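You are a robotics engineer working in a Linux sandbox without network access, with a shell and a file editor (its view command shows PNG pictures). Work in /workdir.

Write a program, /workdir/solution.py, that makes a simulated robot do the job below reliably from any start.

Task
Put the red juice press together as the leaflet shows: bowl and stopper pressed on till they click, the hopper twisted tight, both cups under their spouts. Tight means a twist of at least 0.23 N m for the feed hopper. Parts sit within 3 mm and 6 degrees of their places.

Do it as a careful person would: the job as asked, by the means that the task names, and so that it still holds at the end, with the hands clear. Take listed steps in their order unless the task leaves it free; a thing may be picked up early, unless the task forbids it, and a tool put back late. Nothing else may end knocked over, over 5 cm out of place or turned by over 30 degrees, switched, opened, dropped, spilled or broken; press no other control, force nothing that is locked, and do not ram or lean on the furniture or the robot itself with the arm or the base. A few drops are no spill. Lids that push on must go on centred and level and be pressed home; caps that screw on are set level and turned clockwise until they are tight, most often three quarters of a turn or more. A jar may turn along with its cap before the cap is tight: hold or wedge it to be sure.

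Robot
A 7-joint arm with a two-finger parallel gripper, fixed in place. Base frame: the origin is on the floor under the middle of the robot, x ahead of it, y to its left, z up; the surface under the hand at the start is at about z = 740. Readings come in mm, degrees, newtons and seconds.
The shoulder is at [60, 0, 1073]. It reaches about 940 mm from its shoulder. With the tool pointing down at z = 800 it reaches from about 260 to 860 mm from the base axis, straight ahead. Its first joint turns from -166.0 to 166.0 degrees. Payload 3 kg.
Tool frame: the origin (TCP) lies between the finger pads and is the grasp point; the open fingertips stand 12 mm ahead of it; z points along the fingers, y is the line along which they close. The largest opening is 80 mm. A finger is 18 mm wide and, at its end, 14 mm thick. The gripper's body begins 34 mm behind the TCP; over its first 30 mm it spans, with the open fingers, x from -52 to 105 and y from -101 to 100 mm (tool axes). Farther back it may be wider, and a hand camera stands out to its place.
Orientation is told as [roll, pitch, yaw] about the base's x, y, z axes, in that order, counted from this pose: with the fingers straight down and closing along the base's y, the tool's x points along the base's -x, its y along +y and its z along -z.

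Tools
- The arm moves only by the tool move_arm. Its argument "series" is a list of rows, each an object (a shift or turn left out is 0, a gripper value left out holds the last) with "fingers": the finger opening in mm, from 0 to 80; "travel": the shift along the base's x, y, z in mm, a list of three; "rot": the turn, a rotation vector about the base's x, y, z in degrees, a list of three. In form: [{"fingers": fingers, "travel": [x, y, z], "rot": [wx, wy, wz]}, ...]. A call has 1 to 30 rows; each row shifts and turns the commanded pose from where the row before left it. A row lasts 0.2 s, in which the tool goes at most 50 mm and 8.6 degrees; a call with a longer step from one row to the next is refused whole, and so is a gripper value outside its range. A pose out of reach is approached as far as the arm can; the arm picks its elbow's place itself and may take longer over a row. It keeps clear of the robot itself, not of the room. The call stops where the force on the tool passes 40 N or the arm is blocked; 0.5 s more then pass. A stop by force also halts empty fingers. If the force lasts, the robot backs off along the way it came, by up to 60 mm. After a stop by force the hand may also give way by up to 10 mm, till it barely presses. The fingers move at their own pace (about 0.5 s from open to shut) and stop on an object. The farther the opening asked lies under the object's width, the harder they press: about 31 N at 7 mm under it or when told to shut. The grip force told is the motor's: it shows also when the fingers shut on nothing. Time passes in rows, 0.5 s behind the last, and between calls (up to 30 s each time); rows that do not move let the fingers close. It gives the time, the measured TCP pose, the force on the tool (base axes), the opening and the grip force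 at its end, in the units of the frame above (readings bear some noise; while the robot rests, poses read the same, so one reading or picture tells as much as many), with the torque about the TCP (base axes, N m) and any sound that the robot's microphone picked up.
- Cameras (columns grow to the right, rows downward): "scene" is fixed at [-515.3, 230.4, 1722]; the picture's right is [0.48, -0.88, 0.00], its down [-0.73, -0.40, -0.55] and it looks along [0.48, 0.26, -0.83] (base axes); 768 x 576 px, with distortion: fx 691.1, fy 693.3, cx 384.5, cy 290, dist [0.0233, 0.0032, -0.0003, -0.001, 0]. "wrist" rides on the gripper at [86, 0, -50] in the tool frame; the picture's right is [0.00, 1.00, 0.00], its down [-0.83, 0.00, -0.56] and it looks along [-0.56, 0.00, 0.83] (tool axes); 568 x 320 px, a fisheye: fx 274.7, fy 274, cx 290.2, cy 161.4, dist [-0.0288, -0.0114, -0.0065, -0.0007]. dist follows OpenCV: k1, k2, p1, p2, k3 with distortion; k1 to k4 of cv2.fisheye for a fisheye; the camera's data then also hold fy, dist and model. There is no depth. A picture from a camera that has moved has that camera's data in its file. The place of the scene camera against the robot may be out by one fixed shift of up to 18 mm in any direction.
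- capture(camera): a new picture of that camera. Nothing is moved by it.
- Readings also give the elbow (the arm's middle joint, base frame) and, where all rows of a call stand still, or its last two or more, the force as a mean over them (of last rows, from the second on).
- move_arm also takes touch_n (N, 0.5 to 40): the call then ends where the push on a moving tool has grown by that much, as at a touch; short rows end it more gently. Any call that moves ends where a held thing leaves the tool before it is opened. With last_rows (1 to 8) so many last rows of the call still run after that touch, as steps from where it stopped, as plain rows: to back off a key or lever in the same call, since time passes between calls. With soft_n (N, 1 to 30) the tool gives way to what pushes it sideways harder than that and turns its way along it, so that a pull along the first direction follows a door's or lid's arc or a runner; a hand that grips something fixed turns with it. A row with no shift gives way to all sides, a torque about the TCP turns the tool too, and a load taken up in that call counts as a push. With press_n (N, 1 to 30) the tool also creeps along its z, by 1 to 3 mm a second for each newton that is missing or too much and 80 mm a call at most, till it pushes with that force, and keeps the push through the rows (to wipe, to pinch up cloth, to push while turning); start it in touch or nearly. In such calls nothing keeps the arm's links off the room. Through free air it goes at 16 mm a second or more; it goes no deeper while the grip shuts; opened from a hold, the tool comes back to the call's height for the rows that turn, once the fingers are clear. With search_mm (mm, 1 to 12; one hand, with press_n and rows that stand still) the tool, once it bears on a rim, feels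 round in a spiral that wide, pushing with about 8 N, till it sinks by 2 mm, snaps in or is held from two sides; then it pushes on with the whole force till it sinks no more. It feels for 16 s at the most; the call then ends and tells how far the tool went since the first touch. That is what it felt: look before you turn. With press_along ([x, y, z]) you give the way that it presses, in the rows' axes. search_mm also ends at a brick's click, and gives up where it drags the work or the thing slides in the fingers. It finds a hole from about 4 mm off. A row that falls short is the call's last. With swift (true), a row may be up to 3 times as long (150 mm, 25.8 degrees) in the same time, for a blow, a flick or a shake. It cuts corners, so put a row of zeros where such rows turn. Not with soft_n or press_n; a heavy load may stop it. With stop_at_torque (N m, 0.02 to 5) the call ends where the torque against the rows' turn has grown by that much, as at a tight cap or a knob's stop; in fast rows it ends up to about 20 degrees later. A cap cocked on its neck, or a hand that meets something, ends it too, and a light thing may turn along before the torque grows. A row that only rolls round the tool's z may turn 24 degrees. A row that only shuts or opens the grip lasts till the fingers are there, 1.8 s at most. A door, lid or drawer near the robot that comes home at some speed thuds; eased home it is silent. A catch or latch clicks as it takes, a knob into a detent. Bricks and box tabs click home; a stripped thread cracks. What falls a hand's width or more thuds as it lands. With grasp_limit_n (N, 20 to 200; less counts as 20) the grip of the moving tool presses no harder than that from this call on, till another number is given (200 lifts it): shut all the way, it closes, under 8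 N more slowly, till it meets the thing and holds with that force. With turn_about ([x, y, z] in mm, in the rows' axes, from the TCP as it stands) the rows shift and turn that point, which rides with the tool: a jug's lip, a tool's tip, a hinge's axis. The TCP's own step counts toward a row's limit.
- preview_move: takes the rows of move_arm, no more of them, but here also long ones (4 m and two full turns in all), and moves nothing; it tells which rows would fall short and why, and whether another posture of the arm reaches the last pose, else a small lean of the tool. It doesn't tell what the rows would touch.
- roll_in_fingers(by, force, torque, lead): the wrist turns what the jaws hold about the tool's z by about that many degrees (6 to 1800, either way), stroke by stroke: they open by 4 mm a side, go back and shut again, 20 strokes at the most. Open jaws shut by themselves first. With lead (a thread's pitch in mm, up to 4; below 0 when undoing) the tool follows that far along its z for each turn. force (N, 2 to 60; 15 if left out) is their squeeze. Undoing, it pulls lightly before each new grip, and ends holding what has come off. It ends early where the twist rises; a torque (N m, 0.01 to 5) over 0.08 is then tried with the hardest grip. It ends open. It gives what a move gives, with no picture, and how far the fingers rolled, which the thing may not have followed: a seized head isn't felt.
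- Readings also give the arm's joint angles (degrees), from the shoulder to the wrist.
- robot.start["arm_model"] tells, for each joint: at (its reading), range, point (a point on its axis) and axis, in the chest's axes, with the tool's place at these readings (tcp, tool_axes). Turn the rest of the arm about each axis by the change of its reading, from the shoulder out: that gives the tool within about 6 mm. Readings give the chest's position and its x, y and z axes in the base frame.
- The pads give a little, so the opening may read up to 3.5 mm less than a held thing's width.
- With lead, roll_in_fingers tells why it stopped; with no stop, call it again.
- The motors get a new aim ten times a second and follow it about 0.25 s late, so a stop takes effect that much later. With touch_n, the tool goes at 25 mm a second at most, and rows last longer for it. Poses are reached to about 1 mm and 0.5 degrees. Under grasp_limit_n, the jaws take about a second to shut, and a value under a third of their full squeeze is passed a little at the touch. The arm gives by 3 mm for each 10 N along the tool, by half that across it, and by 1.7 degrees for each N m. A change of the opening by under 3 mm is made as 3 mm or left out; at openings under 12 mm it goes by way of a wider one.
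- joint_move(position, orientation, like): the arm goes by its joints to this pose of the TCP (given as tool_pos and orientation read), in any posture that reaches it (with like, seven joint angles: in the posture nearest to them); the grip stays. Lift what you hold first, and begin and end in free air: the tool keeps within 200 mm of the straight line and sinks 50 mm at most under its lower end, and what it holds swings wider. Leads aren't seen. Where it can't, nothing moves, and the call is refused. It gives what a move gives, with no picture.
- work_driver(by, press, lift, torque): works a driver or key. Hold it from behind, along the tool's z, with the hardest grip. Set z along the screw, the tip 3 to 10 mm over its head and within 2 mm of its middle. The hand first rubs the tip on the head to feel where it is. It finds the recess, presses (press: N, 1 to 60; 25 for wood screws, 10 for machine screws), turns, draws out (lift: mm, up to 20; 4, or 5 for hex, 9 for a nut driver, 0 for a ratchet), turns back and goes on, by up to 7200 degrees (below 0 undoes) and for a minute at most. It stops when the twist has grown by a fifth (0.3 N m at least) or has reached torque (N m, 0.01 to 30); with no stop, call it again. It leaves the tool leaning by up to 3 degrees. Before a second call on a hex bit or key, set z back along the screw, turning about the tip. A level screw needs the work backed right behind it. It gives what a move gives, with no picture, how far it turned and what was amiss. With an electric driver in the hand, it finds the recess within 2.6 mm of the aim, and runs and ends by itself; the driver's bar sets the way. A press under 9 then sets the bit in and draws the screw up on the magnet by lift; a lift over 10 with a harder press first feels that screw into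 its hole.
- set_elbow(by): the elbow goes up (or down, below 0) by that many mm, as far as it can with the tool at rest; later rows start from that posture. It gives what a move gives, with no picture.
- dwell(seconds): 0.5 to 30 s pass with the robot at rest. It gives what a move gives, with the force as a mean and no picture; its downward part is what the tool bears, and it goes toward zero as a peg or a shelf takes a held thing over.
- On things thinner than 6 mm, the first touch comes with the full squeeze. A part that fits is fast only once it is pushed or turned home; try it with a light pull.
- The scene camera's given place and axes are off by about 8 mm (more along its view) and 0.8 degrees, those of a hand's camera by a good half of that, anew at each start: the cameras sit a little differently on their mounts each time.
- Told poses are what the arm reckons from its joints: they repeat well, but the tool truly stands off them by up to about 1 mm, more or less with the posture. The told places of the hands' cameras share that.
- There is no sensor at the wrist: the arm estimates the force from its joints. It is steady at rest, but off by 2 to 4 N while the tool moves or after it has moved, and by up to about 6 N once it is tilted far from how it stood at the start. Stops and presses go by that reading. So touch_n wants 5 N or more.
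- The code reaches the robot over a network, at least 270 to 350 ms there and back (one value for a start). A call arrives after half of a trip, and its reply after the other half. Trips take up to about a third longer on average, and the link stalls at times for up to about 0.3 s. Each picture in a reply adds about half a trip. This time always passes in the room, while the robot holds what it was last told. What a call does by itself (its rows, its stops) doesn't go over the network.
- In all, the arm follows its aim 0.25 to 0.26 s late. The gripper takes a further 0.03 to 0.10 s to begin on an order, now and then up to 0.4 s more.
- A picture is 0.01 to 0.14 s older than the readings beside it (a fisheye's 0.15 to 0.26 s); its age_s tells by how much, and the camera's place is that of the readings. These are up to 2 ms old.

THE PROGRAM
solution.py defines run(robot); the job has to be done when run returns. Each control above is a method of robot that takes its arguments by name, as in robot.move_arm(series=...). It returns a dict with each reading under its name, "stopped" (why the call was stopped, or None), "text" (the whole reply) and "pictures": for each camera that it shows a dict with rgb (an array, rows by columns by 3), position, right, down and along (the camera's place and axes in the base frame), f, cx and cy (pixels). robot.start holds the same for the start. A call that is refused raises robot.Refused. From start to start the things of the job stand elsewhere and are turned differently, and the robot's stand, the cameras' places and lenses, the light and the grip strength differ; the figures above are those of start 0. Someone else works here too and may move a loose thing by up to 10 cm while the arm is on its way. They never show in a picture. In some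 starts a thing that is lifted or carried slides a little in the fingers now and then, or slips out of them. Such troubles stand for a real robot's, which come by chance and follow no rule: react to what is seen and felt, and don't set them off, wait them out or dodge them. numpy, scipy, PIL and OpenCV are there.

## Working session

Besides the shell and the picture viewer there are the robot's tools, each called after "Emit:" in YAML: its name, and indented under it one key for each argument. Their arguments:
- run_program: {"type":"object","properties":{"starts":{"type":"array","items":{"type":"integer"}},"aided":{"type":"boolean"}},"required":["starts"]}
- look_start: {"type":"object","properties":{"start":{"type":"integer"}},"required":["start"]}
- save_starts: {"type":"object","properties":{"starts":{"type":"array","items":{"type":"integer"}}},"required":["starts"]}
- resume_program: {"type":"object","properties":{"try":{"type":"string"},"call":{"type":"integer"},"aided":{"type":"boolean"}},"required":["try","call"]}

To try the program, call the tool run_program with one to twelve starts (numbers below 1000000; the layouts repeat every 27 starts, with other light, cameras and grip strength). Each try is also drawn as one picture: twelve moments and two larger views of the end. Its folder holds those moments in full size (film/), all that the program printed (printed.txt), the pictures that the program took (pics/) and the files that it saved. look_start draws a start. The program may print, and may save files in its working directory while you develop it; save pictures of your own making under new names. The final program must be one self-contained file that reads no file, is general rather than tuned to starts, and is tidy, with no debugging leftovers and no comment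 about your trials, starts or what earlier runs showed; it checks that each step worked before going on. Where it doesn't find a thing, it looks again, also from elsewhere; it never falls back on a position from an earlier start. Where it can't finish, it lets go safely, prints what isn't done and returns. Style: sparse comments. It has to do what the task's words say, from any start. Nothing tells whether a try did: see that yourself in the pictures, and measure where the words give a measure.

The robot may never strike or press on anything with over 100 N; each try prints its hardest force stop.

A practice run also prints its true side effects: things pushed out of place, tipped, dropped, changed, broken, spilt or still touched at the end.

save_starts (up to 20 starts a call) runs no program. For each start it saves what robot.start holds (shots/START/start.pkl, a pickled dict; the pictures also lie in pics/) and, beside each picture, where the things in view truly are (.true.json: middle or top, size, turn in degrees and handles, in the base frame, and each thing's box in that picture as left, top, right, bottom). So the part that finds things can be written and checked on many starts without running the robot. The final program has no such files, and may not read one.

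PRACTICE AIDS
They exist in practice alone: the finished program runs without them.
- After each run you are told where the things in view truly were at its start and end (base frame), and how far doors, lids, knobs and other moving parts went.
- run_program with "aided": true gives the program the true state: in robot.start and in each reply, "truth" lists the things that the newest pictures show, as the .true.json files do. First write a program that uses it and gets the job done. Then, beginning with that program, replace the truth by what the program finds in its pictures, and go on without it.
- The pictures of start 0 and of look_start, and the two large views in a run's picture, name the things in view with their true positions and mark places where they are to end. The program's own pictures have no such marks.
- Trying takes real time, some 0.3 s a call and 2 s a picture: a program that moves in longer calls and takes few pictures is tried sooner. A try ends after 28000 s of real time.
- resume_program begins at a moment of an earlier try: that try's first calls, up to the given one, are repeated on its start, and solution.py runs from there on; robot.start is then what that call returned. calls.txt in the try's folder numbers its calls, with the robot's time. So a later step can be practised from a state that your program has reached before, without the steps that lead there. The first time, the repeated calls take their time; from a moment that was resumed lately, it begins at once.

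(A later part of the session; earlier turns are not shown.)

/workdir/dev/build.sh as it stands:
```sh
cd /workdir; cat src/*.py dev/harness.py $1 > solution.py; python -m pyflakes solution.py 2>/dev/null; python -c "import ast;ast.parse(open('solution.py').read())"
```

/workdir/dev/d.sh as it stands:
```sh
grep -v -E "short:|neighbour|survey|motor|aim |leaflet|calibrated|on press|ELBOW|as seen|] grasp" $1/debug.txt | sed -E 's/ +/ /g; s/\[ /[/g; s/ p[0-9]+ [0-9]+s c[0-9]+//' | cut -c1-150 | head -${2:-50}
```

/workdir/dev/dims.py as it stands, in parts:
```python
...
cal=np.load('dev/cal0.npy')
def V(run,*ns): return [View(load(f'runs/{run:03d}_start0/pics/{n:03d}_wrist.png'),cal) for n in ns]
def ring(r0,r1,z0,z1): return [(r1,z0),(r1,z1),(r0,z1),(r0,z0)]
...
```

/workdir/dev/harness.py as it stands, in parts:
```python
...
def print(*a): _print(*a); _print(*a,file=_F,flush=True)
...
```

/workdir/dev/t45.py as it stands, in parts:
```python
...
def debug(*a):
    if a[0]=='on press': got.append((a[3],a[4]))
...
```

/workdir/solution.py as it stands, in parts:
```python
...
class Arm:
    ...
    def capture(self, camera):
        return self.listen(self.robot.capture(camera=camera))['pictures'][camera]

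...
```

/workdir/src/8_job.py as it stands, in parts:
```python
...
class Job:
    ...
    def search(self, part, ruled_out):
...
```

Emit:
run_program:
  starts: [363,364,365,366,367,368,369,370,371]

```text
start 363: the program ran to its end; ended at 1095 s after 669 calls; force stops 0; side effects: none; picture: runs/105_start363/film.png
truly, at the start (base frame, mm): juicer motor middle [537.0, 553.0, 804.0], turned -43.0 degrees; juice cup middle [222.0, 543.0, 784.0], turned 143.0 degrees; pulp cup middle [597.0, 259.0, 784.0], turned -140.0 degrees; wiper cage middle [189.0, 718.0, 782.0], turned -45.0 degrees; strainer basket middle [699.0, 164.0, 785.0], turned -140.0 degrees; auger middle [589.0, 376.0, 784.0], turned -133.0 degrees; pusher middle [674.0, 450.0, 788.0], turned 137.0 degrees; juicing bowl middle [333.0, 809.0, 789.0], turned -6.0 degrees; feed hopper middle [830.0, 368.0, 785.0], turned 163.0 degrees; spout stopper middle [75.0, 788.0, 751.0], turned -6.0 degrees
truly, at the end (base frame, mm): juicer motor middle [537.0, 553.0, 804.0], turned -43.0 degrees; juice cup middle [449.0, 560.0, 788.0], turned -5.0 degrees; pulp cup middle [548.0, 467.0, 788.0], turned -151.0 degrees; pusher middle [554.0, 572.0, 968.0], turned 65.0 degrees; juicing bowl middle [547.0, 565.0, 879.0], turned -43.0 degrees; feed hopper middle [555.0, 573.0, 949.0], turned 105.0 degrees; spout stopper middle [476.0, 563.0, 868.0], turned -141.0 degrees
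strainer: it does not go in
The juice press is assembled.

start 364: the program ran to its end; ended at 862 s after 521 calls; force stops 0; side effects: none; picture: runs/105_start364/film.png
truly, at the start (base frame, mm): juicer motor middle [453.0, 539.0, 804.0], turned -48.0 degrees; juice cup middle [182.0, 551.0, 784.0], turned 142.0 degrees; pulp cup middle [434.0, 262.0, 784.0], turned -171.0 degrees; wiper cage middle [96.0, 756.0, 782.0], turned -107.0 degrees; strainer basket middle [585.0, 219.0, 785.0], turned 95.0 degrees; auger middle [555.0, 343.0, 784.0], turned -45.0 degrees; pusher middle [638.0, 403.0, 788.0], turned -109.0 degrees; juicing bowl middle [313.0, 799.0, 789.0], turned -126.0 degrees; feed hopper middle [802.0, 314.0, 783.0], turned -103.0 degrees; spout stopper middle [371.0, 698.0, 759.0], turned -147.0 degrees; white draining board middle [622.0, 304.0, 744.0], turned -45.0 degrees
truly, at the end (base frame, mm): juicer motor middle [453.0, 539.0, 804.0], turned -48.0 degrees; juice cup middle [367.0, 552.0, 788.0], turned -96.0 degrees; pulp cup middle [458.0, 453.0, 788.0], turned 33.0 degrees; pusher middle [472.0, 558.0, 968.0], turned 79.0 degrees; juicing bowl middle [464.0, 550.0, 879.0], turned -47.0 degrees; feed hopper middle [473.0, 558.0, 949.0], turned -97.0 degrees; spout stopper middle [393.0, 553.0, 868.0], turned -105.0 degrees; juicer leaflet middle [517.0, 882.0, 873.0], turned -46.0 degrees
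strainer: it has moved
The juice press is assembled.

start 365: the program ran to its end; ended at 845 s after 507 calls; force stops 0; side effects: none; picture: runs/105_start365/film.png
truly, at the start (base frame, mm): juicer motor middle [462.0, 499.0, 804.0], turned -138.0 degrees; juice cup middle [237.0, 506.0, 784.0], turned 102.0 degrees; pulp cup middle [474.0, 246.0, 784.0], turned -141.0 degrees; wiper cage middle [142.0, 653.0, 782.0], turned -180.0 degrees; strainer basket middle [622.0, 192.0, 785.0], turned 164.0 degrees; auger middle [550.0, 348.0, 784.0], turned 46.0 degrees; pusher middle [654.0, 395.0, 788.0], turned -42.0 degrees; juicing bowl middle [246.0, 808.0, 789.0], turned -56.0 degrees; feed hopper middle [804.0, 273.0, 785.0], turned 58.0 degrees; spout stopper middle [319.0, 677.0, 759.0], turned 42.0 degrees; white draining board middle [652.0, 275.0, 744.0], turned -42.0 degrees
truly, at the end (base frame, mm): juicer motor middle [408.0, 459.0, 804.0], turned -142.0 degrees; juice cup middle [429.0, 545.0, 788.0], turned 60.0 degrees; pulp cup middle [322.0, 461.0, 788.0], turned 34.0 degrees; pusher middle [425.0, 439.0, 968.0], turned 158.0 degrees; juicing bowl middle [418.0, 447.0, 879.0], turned -142.0 degrees; feed hopper middle [425.0, 438.0, 949.0], turned 51.0 degrees; spout stopper middle [427.0, 518.0, 868.0], turned -171.0 degrees
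The juice press is assembled.

start 366: the program ran to its end; ended at 772 s after 472 calls; force stops 0; side effects: none; picture: runs/105_start366/film.png
truly, at the start (base frame, mm): juicer motor middle [320.0, 550.0, 804.0], turned -46.0 degrees; juice cup middle [-18.0, 649.0, 784.0], turned 39.0 degrees; pulp cup middle [535.0, 461.0, 784.0], turned 44.0 degrees; wiper cage middle [-65.0, 778.0, 782.0], turned -125.0 degrees; strainer basket middle [540.0, 133.0, 782.0], turned -139.0 degrees; auger middle [477.0, 228.0, 784.0], turned -13.0 degrees; pusher middle [491.0, 398.0, 788.0], turned 39.0 degrees; juicing bowl middle [182.0, 772.0, 789.0], turned 17.0 degrees; feed hopper middle [615.0, 259.0, 785.0], turned 43.0 degrees; spout stopper middle [40.0, 612.0, 759.0], turned -28.0 degrees
truly, at the end (base frame, mm): juicer motor middle [320.0, 550.0, 804.0], turned -46.0 degrees; juice cup middle [233.0, 560.0, 788.0], turned -124.0 degrees; pulp cup middle [326.0, 463.0, 788.0], turned 77.0 degrees; pusher middle [339.0, 569.0, 968.0], turned -88.0 degrees; juicing bowl middle [331.0, 560.0, 879.0], turned -46.0 degrees; feed hopper middle [339.0, 568.0, 949.0], turned 151.0 degrees; spout stopper middle [259.0, 562.0, 868.0], turned 96.0 degrees; juicer leaflet middle [364.0, 926.0, 873.0], turned -53.0 degrees
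pusher: it has moved
The juice press is assembled.

start 367: the program ran to its end; ended at 768 s after 456 calls; force stops 0; side effects: none; picture: runs/105_start367/film.png
truly, at the start (base frame, mm): juicer motor middle [406.0, 442.0, 804.0], turned -46.0 degrees; juice cup middle [124.0, 428.0, 781.0], turned -79.0 degrees; pulp cup middle [405.0, 134.0, 781.0], turned -15.0 degrees; wiper cage middle [71.0, 617.0, 782.0], turned -131.0 degrees; strainer basket middle [621.0, 97.0, 785.0], turned 172.0 degrees; auger middle [493.0, 264.0, 784.0], turned -113.0 degrees; pusher middle [620.0, 313.0, 788.0], turned 88.0 degrees; juicing bowl middle [208.0, 754.0, 789.0], turned -151.0 degrees; feed hopper middle [788.0, 233.0, 783.0], turned 149.0 degrees; spout stopper middle [317.0, 618.0, 759.0], turned -149.0 degrees; white draining board middle [598.0, 204.0, 744.0], turned -45.0 degrees
truly, at the end (base frame, mm): juicer motor middle [406.0, 442.0, 804.0], turned -46.0 degrees; juice cup middle [319.0, 452.0, 788.0], turned -38.0 degrees; pulp cup middle [414.0, 355.0, 788.0], turned -90.0 degrees; pusher middle [426.0, 461.0, 968.0], turned 50.0 degrees; juicing bowl middle [417.0, 453.0, 879.0], turned -46.0 degrees; feed hopper middle [425.0, 461.0, 949.0], turned 173.0 degrees; spout stopper middle [345.0, 454.0, 868.0], turned -115.0 degrees
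The juice press is assembled.

start 368: the program ran to its end; ended at 1093 s after 605 calls; force stops 0; side effects: none; picture: runs/105_start368/film.png
truly, at the start (base frame, mm): juicer motor middle [476.0, -371.0, 804.0], turned 136.0 degrees; juice cup middle [514.0, -168.0, 784.0], turned -49.0 degrees; pulp cup middle [222.0, -373.0, 781.0], turned -57.0 degrees; wiper cage middle [727.0, -10.0, 781.0], turned 174.0 degrees; strainer basket middle [151.0, -651.0, 785.0], turned -157.0 degrees; auger middle [264.0, -476.0, 784.0], turned -3.0 degrees; pusher middle [400.0, -587.0, 788.0], turned -71.0 degrees; juicing bowl middle [816.0, -209.0, 789.0], turned -122.0 degrees; feed hopper middle [330.0, -757.0, 785.0], turned 27.0 degrees; spout stopper middle [668.0, -377.0, 751.0], turned -163.0 degrees; white draining board middle [251.0, -605.0, 744.0], turned -136.0 degrees
truly, at the end (base frame, mm): juicer motor middle [476.0, -371.0, 804.0], turned 136.0 degrees; juice cup middle [563.0, -378.0, 788.0], turned 28.0 degrees; pulp cup middle [464.0, -285.0, 788.0], turned 66.0 degrees; pusher middle [457.0, -391.0, 968.0], turned 57.0 degrees; juicing bowl middle [465.0, -382.0, 879.0], turned 136.0 degrees; feed hopper middle [457.0, -391.0, 949.0], turned -114.0 degrees; spout stopper middle [537.0, -382.0, 868.0], turned -69.0 degrees
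stopper: the grasp did not take
stopper: the grasp did not take
The juice press is assembled.

start 369: the program ran to its end; ended at 896 s after 536 calls; force stops 0; side effects: none; picture: runs/105_start369/film.png
truly, at the start (base frame, mm): juicer motor middle [404.0, 503.0, 804.0], turned 24.0 degrees; juice cup middle [58.0, 626.0, 784.0], turned 69.0 degrees; pulp cup middle [538.0, 160.0, 782.0], turned 78.0 degrees; wiper cage middle [64.0, 784.0, 782.0], turned 150.0 degrees; strainer basket middle [684.0, 277.0, 785.0], turned 169.0 degrees; auger middle [610.0, 361.0, 784.0], turned -131.0 degrees; pusher middle [669.0, 434.0, 788.0], turned -101.0 degrees; juicing bowl middle [286.0, 769.0, 789.0], turned 147.0 degrees; feed hopper middle [818.0, 349.0, 785.0], turned -50.0 degrees; spout stopper middle [157.0, 737.0, 759.0], turned -97.0 degrees
truly, at the end (base frame, mm): juicer motor middle [404.0, 503.0, 804.0], turned 24.0 degrees; juice cup middle [365.0, 424.0, 788.0], turned -51.0 degrees; pulp cup middle [488.0, 480.0, 788.0], turned -36.0 degrees; pusher middle [393.0, 527.0, 968.0], turned -126.0 degrees; juicing bowl middle [398.0, 517.0, 879.0], turned 24.0 degrees; feed hopper middle [393.0, 527.0, 949.0], turned -35.0 degrees; spout stopper middle [372.0, 450.0, 868.0], turned -146.0 degrees
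The juice press is assembled.

start 370: the program ran to its end; ended at 769 s after 447 calls; force stops 0; side effects: none; picture: runs/105_start370/film.png
truly, at the start (base frame, mm): juicer motor middle [426.0, 535.0, 804.0], turned -37.0 degrees; juice cup middle [69.0, 563.0, 784.0], turned 127.0 degrees; pulp cup middle [377.0, 235.0, 782.0], turned 7.0 degrees; wiper cage middle [4.0, 736.0, 781.0], turned -67.0 degrees; strainer basket middle [619.0, 185.0, 785.0], turned 121.0 degrees; auger middle [519.0, 347.0, 784.0], turned 88.0 degrees; pusher middle [622.0, 423.0, 788.0], turned 95.0 degrees; juicing bowl middle [257.0, 692.0, 789.0], turned 137.0 degrees; feed hopper middle [724.0, 278.0, 785.0], turned 44.0 degrees; spout stopper middle [170.0, 643.0, 759.0], turned -13.0 degrees
truly, at the end (base frame, mm): juicer motor middle [426.0, 535.0, 804.0], turned -37.0 degrees; juice cup middle [339.0, 531.0, 788.0], turned -76.0 degrees; pulp cup middle [447.0, 451.0, 788.0], turned -87.0 degrees; pusher middle [441.0, 558.0, 968.0], turned 19.0 degrees; juicing bowl middle [435.0, 547.0, 879.0], turned -37.0 degrees; feed hopper middle [442.0, 557.0, 949.0], turned 48.0 degrees; spout stopper middle [364.0, 538.0, 868.0], turned -165.0 degrees
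The juice press is assembled.

start 371: the program ran to its end; ended at 742 s after 465 calls; force stops 0; side effects: none; picture: runs/105_start371/film.png
truly, at the start (base frame, mm): juicer motor middle [404.0, 505.0, 804.0], turned -40.0 degrees; juice cup middle [25.0, 590.0, 784.0], turned -123.0 degrees; pulp cup middle [362.0, 209.0, 784.0], turned -99.0 degrees; wiper cage middle [-39.0, 697.0, 780.0], turned -26.0 degrees; strainer basket middle [583.0, 79.0, 785.0], turned 19.0 degrees; auger middle [446.0, 281.0, 784.0], turned 100.0 degrees; pusher middle [551.0, 417.0, 788.0], turned 133.0 degrees; juicing bowl middle [212.0, 712.0, 789.0], turned 61.0 degrees; feed hopper middle [712.0, 205.0, 785.0], turned -121.0 degrees; spout stopper middle [156.0, 612.0, 759.0], turned 47.0 degrees; white draining board middle [552.0, 233.0, 744.0], turned -43.0 degrees
truly, at the end (base frame, mm): juicer motor middle [404.0, 505.0, 804.0], turned -40.0 degrees; juice cup middle [317.0, 507.0, 788.0], turned 49.0 degrees; pulp cup middle [422.0, 419.0, 788.0], turned 173.0 degrees; pusher middle [422.0, 527.0, 968.0], turned 121.0 degrees; juicing bowl middle [414.0, 517.0, 879.0], turned -39.0 degrees; feed hopper middle [422.0, 526.0, 949.0], turned -106.0 degrees; spout stopper middle [343.0, 511.0, 868.0], turned 61.0 degrees
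The juice press is assembled.
```

View /workdir/runs/105_start363/film.png

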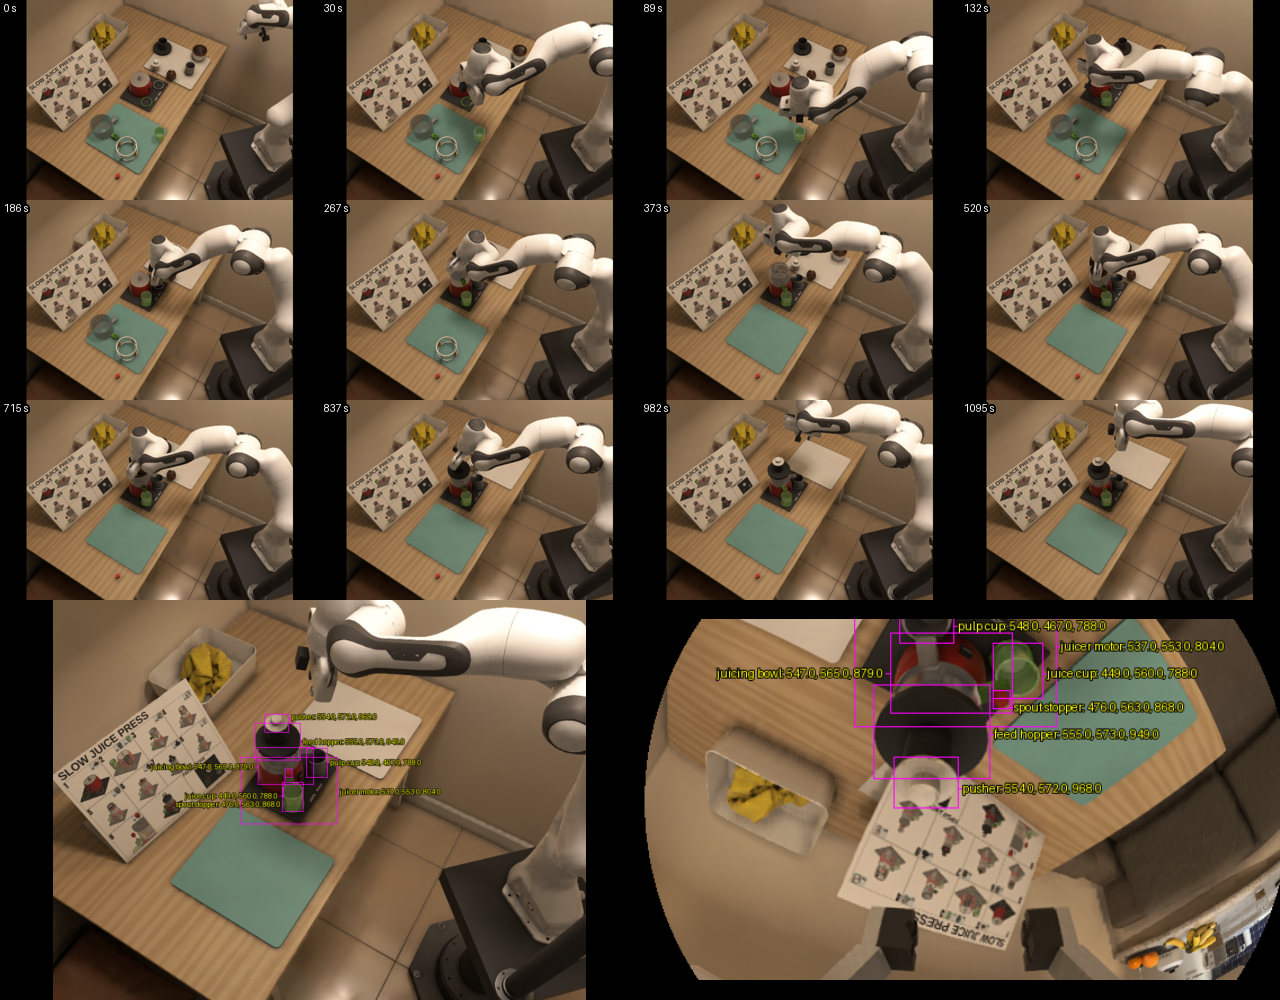

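```bash
cd /workdir; cat > dev/sheet.py <<'EOF'
import glob,cv2,numpy as np,sys
run,lo,hi=sys.argv[1],int(sys.argv[2]),int(sys.argv[3]); every=int(sys.argv[4]) if len(sys.argv)>4 else 1
fs=sorted(glob.glob(f'/workdir/runs/{run}/pics/*_wrist.png'),key=lambda f:int(f.split('/')[-1].split('_')[0]))
fs=[f for f in fs if lo<=int(f.split('/')[-1].split('_')[0])<=hi][::every][:24]
ims=[]
for f in fs:
    im=cv2.resize(cv2.imread(f),None,fx=0.75,fy=0.75,interpolation=cv2.INTER_AREA); cv2.putText(im,f.split('/')[-1].split('_')[0],(5,20),0,0.7,(0,255,255),2); ims.append(im)
while len(ims)%4: ims.append(ims[0]*0)
cv2.imwrite('/tmp/m.png',np.vstack([np.hstack(ims[i:i+4]) for i in range(0,len(ims),4)]))
EOF
ls runs/105_start363/pics | grep wrist.png | wc -l; ls runs/105_start363/pics | grep wrist.png | tr '\n' ' ' | sed 's/_wrist.png//g'; python3 dev/sheet.py 105_start363 270 520 2
```

```text
145
000 005 008 013 017 020 023 027 031 036 041 045 048 052 055 059 063 066 072 078 086 097 100 104 107 111 116 122 127 135 144 147 150 154 157 160 165 171 176 180 183 186 190 205 209 212 215 218 222 227 233 239 248 251 254 259 263 266 270 276 282 291 294 298 301 304 307 311 317 322 330 334 337 340 343 346 350 356 361 395 430 438 441 444 447 451 454 458 463 469 481 484 487 490 493 496 501 506 512 520 523 527 530 533 536 541 546 552 561 564 567 571 574 576 578 602 605 608 612 617 624 631 634 637 640 643 646 649 654 657 660 663 666 669 672 675 678 681 687 692 697 703 716 719 723 
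```

View /tmp/m.png

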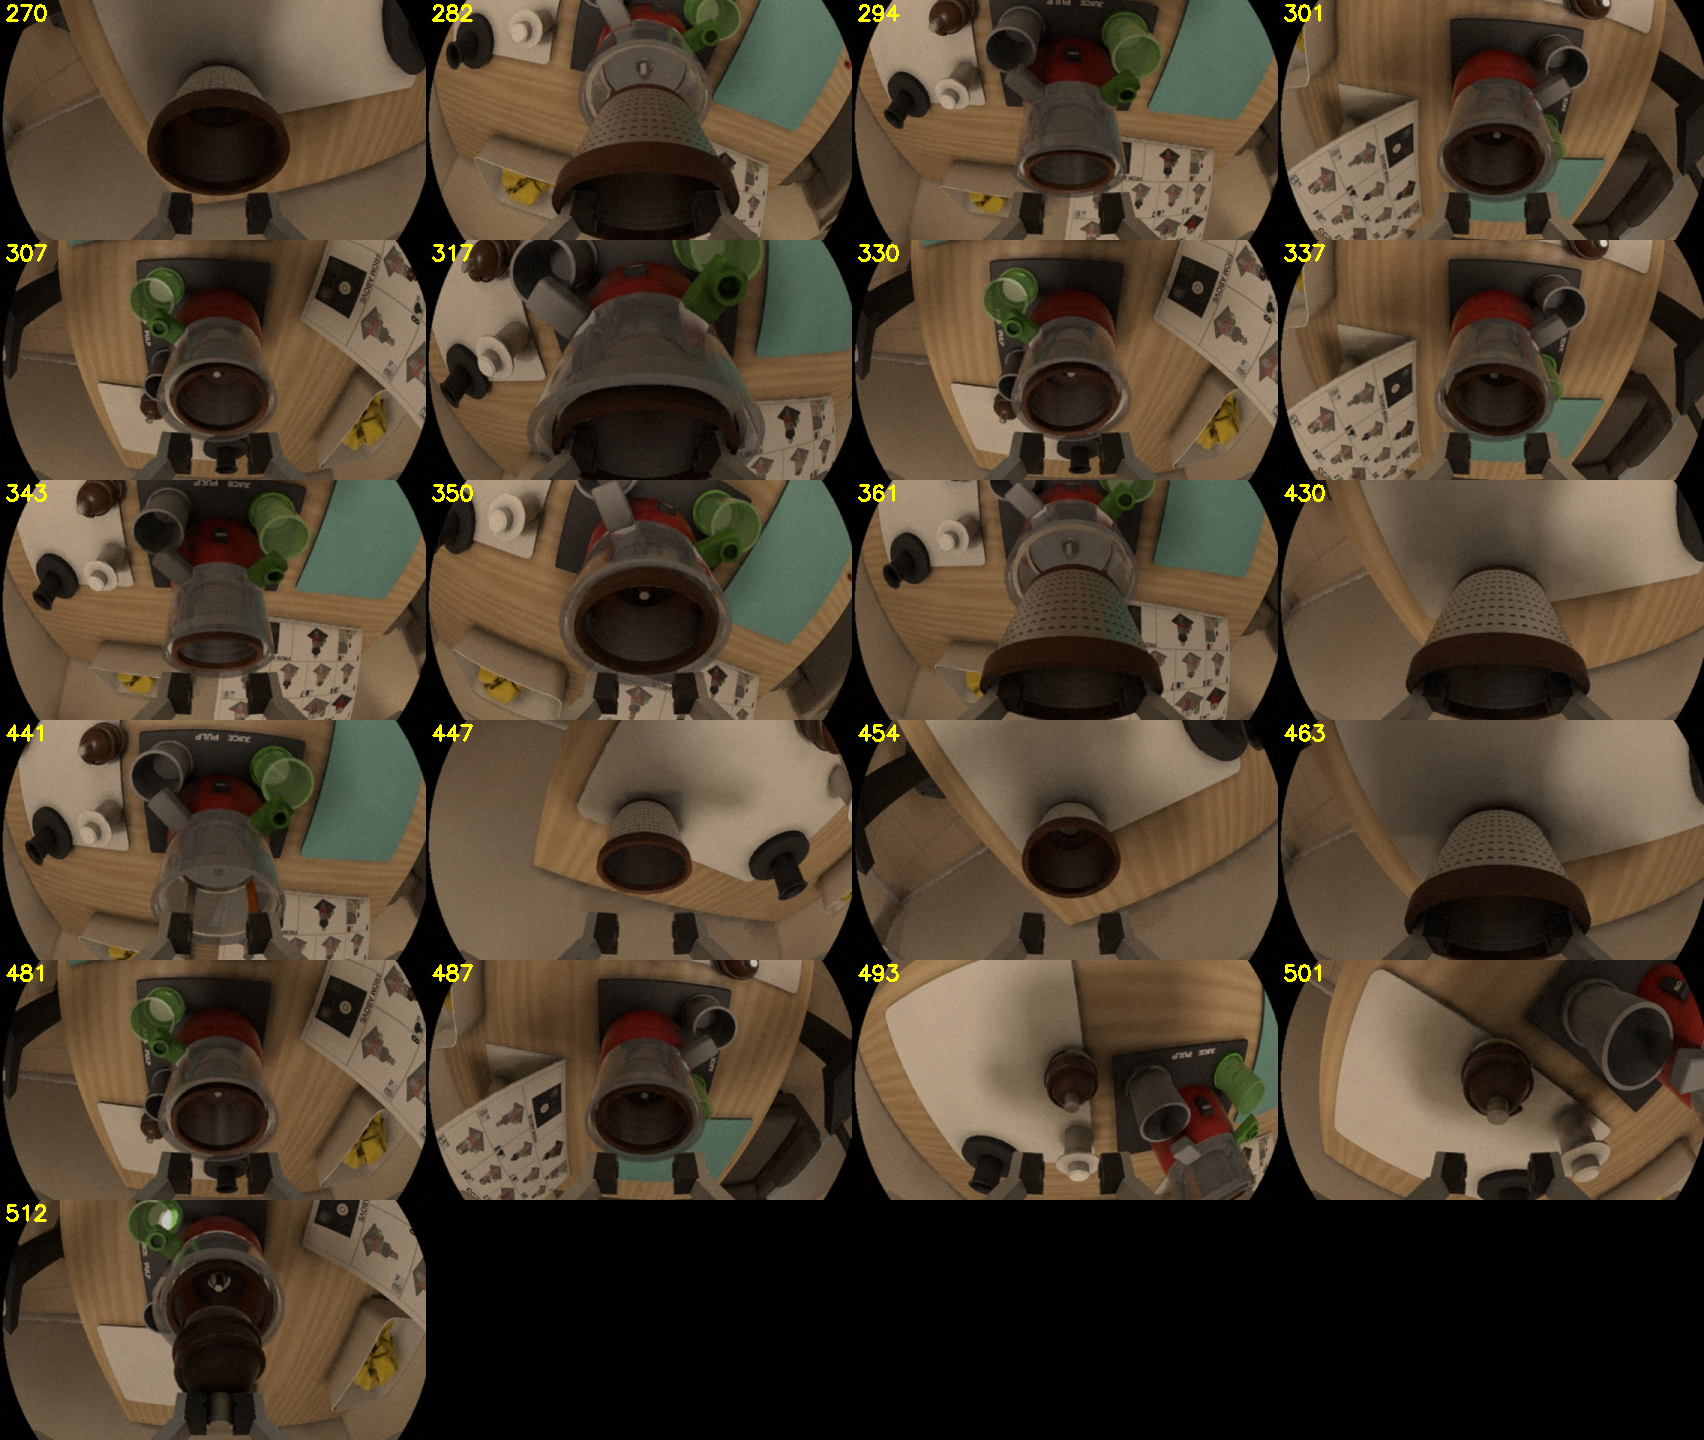

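```bash
cd /workdir; cat > dev/mapcalls.py <<'EOF'
import sys,glob
run=sys.argv[1]
caps=[int(l.split()[0]) for l in open(f'/workdir/runs/{run}/calls.txt') if l.split()[-1]=='capture']
pics=sorted({int(f.split('/')[-1].split('_')[0]) for f in glob.glob(f'/workdir/runs/{run}/pics/*.png')})[1:]
m=dict(zip(pics,caps)); print(len(pics),len(caps),{p:m[p] for p in map(int,sys.argv[2:])})
EOF
python3 dev/mapcalls.py 105_start363 251 282 301 307 337 350 361 441 487 523
cat > dev/peek.py <<'EOF'
def run(robot):
    r=robot.capture(camera='wrist')
    for t in r['truth']:
        print(t['name'],t['centre'],t['yaw'],t['tilt'])
EOF
cp dev/peek.py solution.py
```

```text
145 145 {251: 217, 282: 246, 301: 263, 307: 269, 337: 297, 350: 310, 361: 320, 441: 396, 487: 440, 523: 475}
```

Emit:
resume_program:
  try: "105_start363"
  call: 263
  aided: true

```text
start 363: the program ran to its end; ended at 442 s after 1 calls; force stops 0; side effects: none; picture: runs/106_start363/film.png
truly, at the start (base frame, mm): juicer motor middle [537.0, 553.0, 804.0], turned -43.0 degrees; juice cup middle [222.0, 543.0, 784.0], turned 143.0 degrees; pulp cup middle [597.0, 259.0, 784.0], turned -140.0 degrees; wiper cage middle [189.0, 718.0, 782.0], turned -45.0 degrees; strainer basket middle [699.0, 164.0, 785.0], turned -140.0 degrees; auger middle [589.0, 376.0, 784.0], turned -133.0 degrees; pusher middle [674.0, 450.0, 788.0], turned 137.0 degrees; juicing bowl middle [333.0, 809.0, 789.0], turned -6.0 degrees; feed hopper middle [830.0, 368.0, 785.0], turned 163.0 degrees; spout stopper middle [75.0, 788.0, 751.0], turned -6.0 degrees
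truly, at the end (base frame, mm): juicer motor middle [537.0, 553.0, 804.0], turned -43.0 degrees; juice cup middle [449.0, 560.0, 788.0], turned -5.0 degrees; pulp cup middle [548.0, 467.0, 788.0], turned -151.0 degrees; wiper cage middle [556.0, 574.0, 877.0], turned -170.0 degrees; strainer basket middle [557.0, 575.0, 880.0], turned -8.0 degrees; auger middle [589.0, 376.0, 784.0], turned -133.0 degrees; pusher middle [674.0, 450.0, 788.0], turned 137.0 degrees; juicing bowl middle [547.0, 565.0, 879.0], turned -43.0 degrees; feed hopper middle [830.0, 368.0, 785.0], turned 163.0 degrees; spout stopper middle [75.0, 788.0, 751.0], turned -6.0 degrees; white draining board middle [692.0, 304.0, 744.0], turned -46.0 degrees; juicer leaflet middle [585.0, 916.0, 873.0], turned -54.0 degrees; teal draining board middle [277.0, 707.0, 744.0], turned -45.0 degrees
juicer motor [537.0, 553.0, 804.0] -43.0 0
juice cup [449.0, 560.0, 788.0] -5.0 0
pulp cup [548.0, 467.0, 788.0] -151.0 0
wiper cage [556.0, 574.0, 877.0] -170.0 0
strainer basket [557.0, 575.0, 880.0] -8.0 0
auger [589.0, 376.0, 784.0] -133.0 0
pusher [674.0, 450.0, 788.0] 137.0 0
juicing bowl [547.0, 565.0, 879.0] -43.0 0
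feed hopper [830.0, 368.0, 785.0] 163.0 0
spout stopper [75.0, 788.0, 751.0] -6.0 0
white draining board [692.0, 304.0, 744.0] -46.0 0
juicer leaflet [585.0, 916.0, 873.0] -54.0 0
teal draining board [277.0, 707.0, 744.0] -45.0 0
```

Emit:
resume_program:
  try: "105_start363"
  call: 475
  aided: true

```text
start 363: the program ran to its end; ended at 791 s after 1 calls; force stops 0; side effects: none; picture: runs/107_start363/film.png
truly, at the start (base frame, mm): juicer motor middle [537.0, 553.0, 804.0], turned -43.0 degrees; juice cup middle [222.0, 543.0, 784.0], turned 143.0 degrees; pulp cup middle [597.0, 259.0, 784.0], turned -140.0 degrees; wiper cage middle [189.0, 718.0, 782.0], turned -45.0 degrees; strainer basket middle [699.0, 164.0, 785.0], turned -140.0 degrees; auger middle [589.0, 376.0, 784.0], turned -133.0 degrees; pusher middle [674.0, 450.0, 788.0], turned 137.0 degrees; juicing bowl middle [333.0, 809.0, 789.0], turned -6.0 degrees; feed hopper middle [830.0, 368.0, 785.0], turned 163.0 degrees; spout stopper middle [75.0, 788.0, 751.0], turned -6.0 degrees
truly, at the end (base frame, mm): juicer motor middle [537.0, 553.0, 804.0], turned -43.0 degrees; juice cup middle [449.0, 560.0, 788.0], turned -5.0 degrees; pulp cup middle [548.0, 467.0, 788.0], turned -151.0 degrees; wiper cage middle [556.0, 574.0, 877.0], turned -170.0 degrees; strainer basket middle [557.0, 573.0, 880.0], turned -114.0 degrees; auger middle [555.0, 573.0, 887.0], turned -167.0 degrees; pusher middle [674.0, 450.0, 788.0], turned 137.0 degrees; juicing bowl middle [547.0, 565.0, 879.0], turned -43.0 degrees; feed hopper middle [830.0, 368.0, 785.0], turned 163.0 degrees; spout stopper middle [75.0, 788.0, 751.0], turned -6.0 degrees; white draining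 board middle [692.0, 304.0, 744.0], turned -46.0 degrees; teal draining board middle [277.0, 707.0, 744.0], turned -45.0 degrees; juicer leaflet middle [585.0, 916.0, 873.0], turned -54.0 degrees
juicer motor [537.0, 553.0, 804.0] -43.0 0
juice cup [449.0, 560.0, 788.0] -5.0 0
pulp cup [548.0, 467.0, 788.0] -151.0 0
wiper cage [556.0, 574.0, 877.0] -170.0 0
strainer basket [557.0, 573.0, 880.0] -114.0 0
auger [555.0, 573.0, 887.0] -167.0 0
pusher [674.0, 450.0, 788.0] 137.0 0
juicing bowl [547.0, 565.0, 879.0] -43.0 0
feed hopper [830.0, 368.0, 785.0] 163.0 0
spout stopper [75.0, 788.0, 751.0] -6.0 0
white draining board [692.0, 304.0, 744.0] -46.0 0
teal draining board [277.0, 707.0, 744.0] -45.0 0
juicer leaflet [585.0, 916.0, 873.0] -54.0 0
```

```bash
cd /workdir; cp dev/final_v6.py solution.py
```

```text
(no output)
```

```bash
cd /workdir; sh dev/build.sh
```

```text
(no output)
```

Emit:
run_program:
  starts: [363,368]
  aided: true

```text
start 363: the program ran to its end; ended at 949 s after 579 calls; force stops 0; side effects: none; picture: runs/108_start363/film.png
truly, at the start (base frame, mm): juicer motor middle [537.0, 553.0, 804.0], turned -43.0 degrees; juice cup middle [222.0, 543.0, 784.0], turned 143.0 degrees; pulp cup middle [597.0, 259.0, 784.0], turned -140.0 degrees; wiper cage middle [189.0, 718.0, 782.0], turned -45.0 degrees; strainer basket middle [699.0, 164.0, 785.0], turned -140.0 degrees; auger middle [589.0, 376.0, 784.0], turned -133.0 degrees; pusher middle [674.0, 450.0, 788.0], turned 137.0 degrees; juicing bowl middle [333.0, 809.0, 789.0], turned -6.0 degrees; feed hopper middle [830.0, 368.0, 785.0], turned 163.0 degrees; spout stopper middle [75.0, 788.0, 751.0], turned -6.0 degrees
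truly, at the end (base frame, mm): juicer motor middle [536.0, 553.0, 804.0], turned -43.0 degrees; juice cup middle [449.0, 560.0, 788.0], turned 152.0 degrees; pulp cup middle [549.0, 467.0, 788.0], turned -97.0 degrees; pusher middle [554.0, 573.0, 968.0], turned 81.0 degrees; juicing bowl middle [547.0, 565.0, 879.0], turned -43.0 degrees; feed hopper middle [555.0, 573.0, 949.0], turned 137.0 degrees; spout stopper middle [475.0, 563.0, 868.0], turned -145.0 degrees
wiper cage: it has moved
The juice press is assembled.

start 368: the program ran to its end; ended at 1168 s after 636 calls; force stops 0; side effects: none; picture: runs/108_start368/film.png
truly, at the start (base frame, mm): juicer motor middle [476.0, -371.0, 804.0], turned 136.0 degrees; juice cup middle [514.0, -168.0, 784.0], turned -49.0 degrees; pulp cup middle [222.0, -373.0, 781.0], turned -57.0 degrees; wiper cage middle [727.0, -10.0, 781.0], turned 174.0 degrees; strainer basket middle [151.0, -651.0, 785.0], turned -157.0 degrees; auger middle [264.0, -476.0, 784.0], turned -3.0 degrees; pusher middle [400.0, -587.0, 788.0], turned -71.0 degrees; juicing bowl middle [816.0, -209.0, 789.0], turned -122.0 degrees; feed hopper middle [330.0, -757.0, 785.0], turned 27.0 degrees; spout stopper middle [668.0, -377.0, 751.0], turned -163.0 degrees; white draining board middle [251.0, -605.0, 744.0], turned -136.0 degrees
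truly, at the end (base frame, mm): juicer motor middle [476.0, -371.0, 804.0], turned 136.0 degrees; juice cup middle [564.0, -378.0, 788.0], turned 9.0 degrees; pulp cup middle [464.0, -285.0, 788.0], turned 66.0 degrees; pusher middle [456.0, -391.0, 968.0], turned 89.0 degrees; juicing bowl middle [465.0, -382.0, 879.0], turned 136.0 degrees; feed hopper middle [457.0, -391.0, 949.0], turned 171.0 degrees; spout stopper middle [537.0, -381.0, 868.0], turned 177.0 degrees
stopper: the grasp did not take
stopper: it slipped out of the fingers
The juice press is assembled.
```

```bash
cd /workdir; cp dev/final_v6.py solution.py; grep -E "calibrated" runs/108_start363/debug.txt | cut -c1-220; sh dev/d.sh runs/108_start363 200 | grep -A40 "locate wiper" | head -60; sh dev/d.sh runs/108_start368 200 | grep -A40 "locate stopper" | head -40
```

```text
  [46 p15 60s c7] calibrated <[554.5 572.7 740. ] [ -0.   -0.  -43.2] err[-1.  0.  0.] tilt 0/0 yaw -0.2> [-1.51 -3.7  -2.64  0.13  0.23 -0.36]
 [189] locate wiper cage <[188.2 717.6 747.9] [-0. 0. -0.] err[-0.8 -0.4 -0.1] tilt 0/0> 0.39
 [189] plan 62 0.00 0.00 <[188.2 717.6 814.9] [-13.7 -0. 0. ]> <[554. 572.4 910.1] [-43.1 -0. 0. ]>
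 [195] before grasp wiper cage <[186.8 717.3 747.8] [-0. 0. -0.] err[-55.2 71.3 -0.2] tilt 0/0> 0.09 0.01 [-1.37 -0.3 -0.05]
wiper cage: it has moved
 [207] locate wiper cage <[241.6 646. 748.2] [0. 0. -0.] err[-0.4 0. 0.2] tilt 0/0> 0.38
 [217] locate wiper cage <[241.6 645.8 748. ] [0. -0. -0.] err[-0.4 -0.2 0. ] tilt 0/0> 0.37
 [217] plan 62 0.00 0.00 <[241.6 645.8 815. ] [52.1 0. -0. ]> <[554. 572.4 910.1] [-43.1 -0. 0. ]>
 [222] before grasp wiper cage <[241.8 646.4 748. ] [0. -0. -0.] err[-0.2 0.4 -0. ] tilt 0/0> 0.73 0.23 [0.19 0.6 -0.05]
 [226] gripped 65.80 [0.6 -0.6 0.2]
 [233] inspect wiper cage <[554.1 572. 944.9] [0.1 0. -95.1] err[0.1 -0.1 -1.1] tilt 0/1> 0.53 0.56 [0.34 0.15 -0.21]
 [236] lowered -0.06 [0.5 -1.4 -0.6] True
 [236] inserted wiper cage <[554.2 573.3 843. ] [0. -0. -95.1] err[0.1 0.3 -1. ] tilt 0/0> -0.06
 [247] verify wiper cage <[553.6 573.3 843.3] [-0.1 0.1 -43.1] err[-0.4 -0.7 0.3] tilt 0/0> 0.20 True
 [258] locate strainer <[698.5 164. 747.6] [-0. -0. -0.] err[-0.5 -0. -0.4] tilt 0/0> 0.41
 [258] plan 69 0.00 0.00 <[698.5 164. 820.1] [-66.8 -0. -0. ]> <[553.9 572.7 915.6] [-43.1 -0. 0. ]>
 [262] before grasp strainer <[698.6 164.6 748. ] [-0. -0. -0.] err[-0.4 0.6 -0. ] tilt 0/0> 0.64 0.24 [0.15 0.62 0.36]
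 [266] gripped 51.50 [1.3 -0.1 0.9]
 [273] inspect strainer <[553.7 572.4 944.5] [-0.1 -0. 23.6] err[-0.3 -0.6 -0.5] tilt 0/0> 0.63 0.63 [-0.14 -0.01 -0.14]
 [276] lowered 0.07 [1.1 -0.2 0.2] True
 [276] inserted strainer <[554.6 573.1 843.2] [-0.1 -0. 23.5] err[-0.5 0.2 0.2] tilt 0/0> 0.07
 [287] verify strainer <[553.9 572.8 843. ] [-0.4 0.1 -43.1] err[-0.9 -0. -0. ] tilt 0/0> 0.18 True
 [296] locate auger <[588.9 376.3 747.6] [-0. -0. -130.3] err[-0.1 0.3 -0.4] tilt 0/0> 0.33
 [296] plan 66 0.00 0.00 <[588.9 376.3 817.6] [170.1 -0. 0. ]> <[554.2 572.6 921.1] [-43.1 -0. 0. ]>
 [301] before grasp auger <[588.9 376.4 747.6] [-0. 0. -130.3] err[-0.1 0.4 -0.4] tilt 0/0> 0.61 0.23 [-0.02 0.14 -0.05]
 [305] gripped 13.50 [-0.1 -0.1 0.1]
 [312] inspect auger <[553.8 572.2 945. ] [-0.3 -0.1 16.4] err[0.7 -0.6 -2. ] tilt 0/1> 0.47 0.52 [1.21 -1.26 0.26]
 [315] lowered -1.26 [1.5 0. 1.6] True
 [315] auger -1.26
 [315] inserted auger <[554.1 573.5 849.8] [0.3 0.1 16.4] err[0.2 0.3 -1.2] tilt 0/0> -1.26
 [326] verify auger <[555.6 573.2 851.5] [-0.3 -1. 76.2] err[1. -0.1 0.5] tilt 1/0> 0.07 True
 [335] locate hopper <[829.8 367.6 747.7] [-0. -0. 0.] err[-0.2 -0.4 -0.3] tilt 0/0> 0.32
 [335] plan 54 0.00 25.00 <[829.8 367.6 801.7] [7.5 3.3 -24.8]> <[554.4 572.6 966. ] [77. 24.4 -5.6]>
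 [340] before grasp hopper <[829.7 367.8 747.8] [-0. 0. 0.] err[-0.3 -0.2 -0.2] tilt 0/0> 0.65 0.22 [-0.12 0.23 0.11]
 [344] gripped 48.90 [1.3 -0.2 -1.1]
 [351] inspect hopper <[553.7 572. 946.5] [-0.1 0.2 69.6] err[-0.2 -0.9 -0.5] tilt 0/0> 0.66 0.67 [-0.04 -0.13 -0.05]
 [353] lowered 6.83 [0. 0.5 0.1] False
 [353] inserted hopper <[554.4 572.8 918.9] [-0. 0.1 69.5] err[-0.6 -0.1 -0.1] tilt 0/0> 6.83
 [366] verify hopper <[554.5 572.4 914.6] [-0. 0.1 -43.1] err[-0.5 -0.6 -0.4] tilt 0/0> 0.39 True
 [370] hopper hopper <[554.7 572.7 915.1] [-0. -0. -43.1] err[-0.3 -0.3 0.1] tilt 0/0> 0.71 0.00
 [373] centre -0.18 0.65
 [378] pressed 954.10 [2.2 -0.9 17.6] False 0.76 754.99
 HEARD pop 384
 [384] gripped 48.60 [1.6 -0.4 16. ] [-0.12, 0.14, -0.07] [0.36 0.57 41.92]
 [401] bowl bowl <[554.4 572.7 838. ] [-0. 0. -42.3] err[0.1 0.6 -0. ] tilt 0/0 yaw -0.3>
 [406] hopper hopper <[554.4 572.5 914.6] [-0. 0. -43.] err[-0.6 -0.5 -0.4] tilt 0/0> 0.67 0.00
 [409] centre 0.03 0.67
 [406] locate stopper <[667.9 -377. 761.6] [0. -0. -0.] err[-0.1 -0. -0.4] tilt 180/180> 0.80
 [406] plan 12.50 0.00 130.00 <[669.5 -369.1 755.9] [78.4 -49. 10.1]> <[148.9 -652.1 768. ] [30. 14. -24.2]>
 [412] before grasp stopper <[667.6 -377.7 761.6] [0. 0. -0.] err[-0.4 -0.7 -0.4] tilt 180/180> 0.54 0.40 [-0.26 -0.66 0.01]
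 [415] gripped 0.00 [-0.5 -2.5 1.9]
stopper: the grasp did not take
 [431] bowl bowl <[457.3 -391.2 836.8] [-0. -0. 136.7] err[-0.1 -1.1 -1.2] tilt 0/0 yaw 0.7>
 [442] locate stopper <[657.5 -448.3 761.7] [0. 0. -0.] err[-0.5 -0.3 -0.3] tilt 180/180> 0.75
 [453] locate stopper <[657.3 -448.1 761.9] [-0. -0. -0.] err[-0.7 -0.1 -0.1] tilt 180/180> 0.74
 [453] plan 12.50 0.00 160.00 <[656.8 -451.7 759.3] [81.8 19.8 -2.8]> <[261.6 -481. 766.9] [-120. 39.8 -23. ]>
 [458] before grasp stopper <[657.4 -448.5 761.5] [-0. -0. -0.] err[-0.6 -0.5 -0.5] tilt 180/180> 0.63 0.40 [0.07 -0.37 -0.4 ]
 POSTURE [-56.7 75.9 33. 48.8 -16.9 71.4 -118.7] room 1 460
 POSTURE [-56.6 76.3 33.1 48.3 -16.7 71.8 -118.9] room -1 461
 POSTURE [-56.6 76.3 33.1 48.3 -16.7 71.9 -118.9] room -1 462
 [462] gripped 16.50 [-1.7 0.9 -0.1]
 SLIDE stopper 468 [-72.8 1.4 74.7] tilt 157 z 761.0
 HEARD thud 468
 STOP stopped in row 6: the held thing left the tool; the commanded pose is now the measured one 468
stopper: it slipped out of the fingers
 [483] bowl bowl <[457.3 -391. 836.8] [-0. -0. 136.7] err[-0.2 -1. -1.2] tilt 0/0 yaw 0.7>
 [495] search stopper <[269.9 -470.6 740.2] [0. 0. 0.] err[-0.1 -0.6 -7.8] tilt 0/180> 0.59
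 [504] locate stopper <[270. -470.7 769.5] [0. 0. -0.] err[-0. -0.7 -0.5] tilt 180/180> 0.68
 [504] plan 12.50 0.00 130.00 <[265.5 -477.3 763.7] [-124.2 41.4 -28.1]> <[148.9 -652.1 768. ] [30. 14. -24.2]>
 [510] before grasp stopper <[270.2 -470.3 769.5] [0. -0. -0.] err[0.2 -0.3 -0.5] tilt 180/180> 0.52 0.42 [0.27 0.38 0.05]
 [514] gripped 16.50 [-0.5 0.6 2.3]
 [521] inspect stopper <[142. -656.1 791.4] [154.3 39.4 -67.6] err[0.3 -0.7 0.1] tilt 102/102> 0.55 0.55 [-0.03 0.04 -0.15]
 [523] lowered 1.65 [-0.4 0.4 2.1] True
 [538] bowl bowl <[457.2 -391.1 836.6] [-0. -0. 136.6] err[-0.3 -1.1 -1.4] tilt 0/0 yaw 0.6>
 [549] locate stopper <[139.4 -658.3 755.9] [-44.8 77.8 -0.1] err[-0.1 -0.8 -1.1] tilt 90/90> 0.52
 [549] plan 12.50 0.00 40.00 <[157.2 -648.1 762.7] [29.8 -24.8 43.2]> <[261.8 -480.6 769.6] [60. 29.7 -17.2]>
 [556] before grasp stopper <[139.2 -658.5 755.7] [-44.8 77.8 -0.1] err[-0.2 -1. -1.3] tilt 90/90> 0.54 0.30 [-0.14 -0.17 -0.2 ]
 [560] gripped 17.00 [-1.2 -1. 4.1]
 [568] inspect stopper <[263.7 -477.4 777.6] [-3.9 4.1 30.3] err[0.2 0.5 -0.5] tilt 6/4> 0.47 0.47 [0.05 0.06 -0.15]
 [570] lowered -0.55 [-1.4 -0.2 3.2] True
 [585] bowl bowl <[457.2 -391.2 836.8] [-0. -0. 136.6] err[-0.2 -1.2 -1.2] tilt 0/0 yaw 0.6>
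 [596] locate stopper <[263.4 -478.3 747.1] [0. -0. -0.] err[-0.6 -0.3 -0.9] tilt 0/0> 0.71
 [596] plan 19 0.00 15.00 <[263.3 -479.2 769.5] [83.2 14.9 -1.8]> <[537.3 -382.2 878.2] [166.4 3.5 14.6]>
 [602] before grasp stopper <[263.4 -477.8 746.9] [0. -0. -0.] err[-0.6 0.2 -1.1] tilt 0/0> 0.71 0.44 [0.06 0.48 -0.17]
 [606] gripped 17.00 [-1.4 0.7 2. ]
 [614] inspect stopper <[535.7 -382.6 887.1] [0.2 0. 83.4] err[-0.3 -0.7 -0.9] tilt 0/0> 0.30 0.52 [-0.12 0.05 -1.18]
 [616] lowered 1.40 [-0.4 1. 1. ] True
```

```bash
cd /workdir; grep -c "stopper: the grasp did not take" runs/0[5-9]*/printed.txt runs/1*/printed.txt | grep -v ":0" | sed 's/runs.//; s/.printed.txt//' | tr '\n' ' '; echo; python3 - <<'EOF'
import glob,re
for f in sorted(glob.glob('/workdir/runs/*/debug.txt')):
    n=int(f.split('/')[3][:3])
    if n<60: continue
    L=open(f).read().split('\n'); 
    for i,l in enumerate(L):
        if 'locate stopper' in l and re.search(r'tilt 1[5-8]\d/',l):
            nx=[x for x in L[i+1:i+14]]
            plan=next((x for x in nx if '] plan' in x),None)
            if plan is None or any('locate' in x for x in nx[:nx.index(plan)]): continue
            g=next((x for x in nx if '] gripped' in x),'')
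            z=re.search(r'<\[\s*(\S+)\s+(\S+)\s+(\S+?)\s*\]',l).groups()
            p=re.search(r'plan (\S+) \S+ (\S+) <\[\s*(\S+)\s+(\S+)\s+(\S+?)\s*\]',plan).groups()
            print(f.split('/')[3],z,p,re.sub(r'.*gripped','',g)[:30])
EOF
```

```text
067_start152:2 070_start314:3 083_start341:3 092_start341:1 105_start368:2 108_start368:1 
067_start152 ('667.3', '-376.7', '761.3') ('12.50', '130.00', '669.', '-368.8', '755.5')  37.80 [ 0.1  0.1 -1.6]
067_start152 ('667.4', '-376.4', '761.3') ('12.50', '130.00', '670.1', '-368.8', '755.5')  37.80 [ 0.2 -0.3 -2.5]
067_start152 ('667.4', '-376.3', '761.3') ('12.50', '150.00', '669.', '-371.3', '757.9')  17.00 [ 0.6  0.2 -2.2]
092_start341 ('668.', '-375.5', '761.4') ('12.50', '130.00', '670.', '-367.8', '755.6')  37.60 [1.9 1.6 2.8]
092_start341 ('668.3', '-375.7', '761.6') ('12.50', '130.00', '673.', '-369.2', '755.9')  16.50 [3.6 5.7 5. ]
094_start9 ('257.3', '632.7', '779.') ('12.50', '130.00', '251.1', '637.9', '773.2')  17.00 [2.2 3.7 4.4]
094_start9 ('542.2', '227.2', '770.1') ('12.50', '130.00', '536.8', '233.2', '764.4')  17.00 [1.  2.5 5.2]
108_start368 ('667.9', '-377.', '761.6') ('12.50', '130.00', '669.5', '-369.1', '755.9')  0.00 [-0.5 -2.5  1.9]
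108_start368 ('657.3', '-448.1', '761.9') ('12.50', '160.00', '656.8', '-451.7', '759.3')  16.50 [-1.7  0.9 -0.1]
108_start368 ('270.', '-470.7', '769.5') ('12.50', '130.00', '265.5', '-477.3', '763.7')  16.50 [-0.5  0.6  2.3]
```

```bash
cd /workdir; ls runs/105_start368/pics | grep wrist.png | tail -62 | tr '\n' ' ' | sed 's/_wrist.png//g'; python3 dev/sheet.py 105_start368 455 660 2
```

```text
365 369 372 374 398 401 404 408 414 420 427 431 434 437 440 443 446 449 452 457 462 471 474 477 481 485 489 492 497 506 509 512 515 519 523 527 533 538 544 553 556 559 562 566 569 572 578 584 591 599 602 605 608 614 617 620 626 631 638 652 657 660 
```

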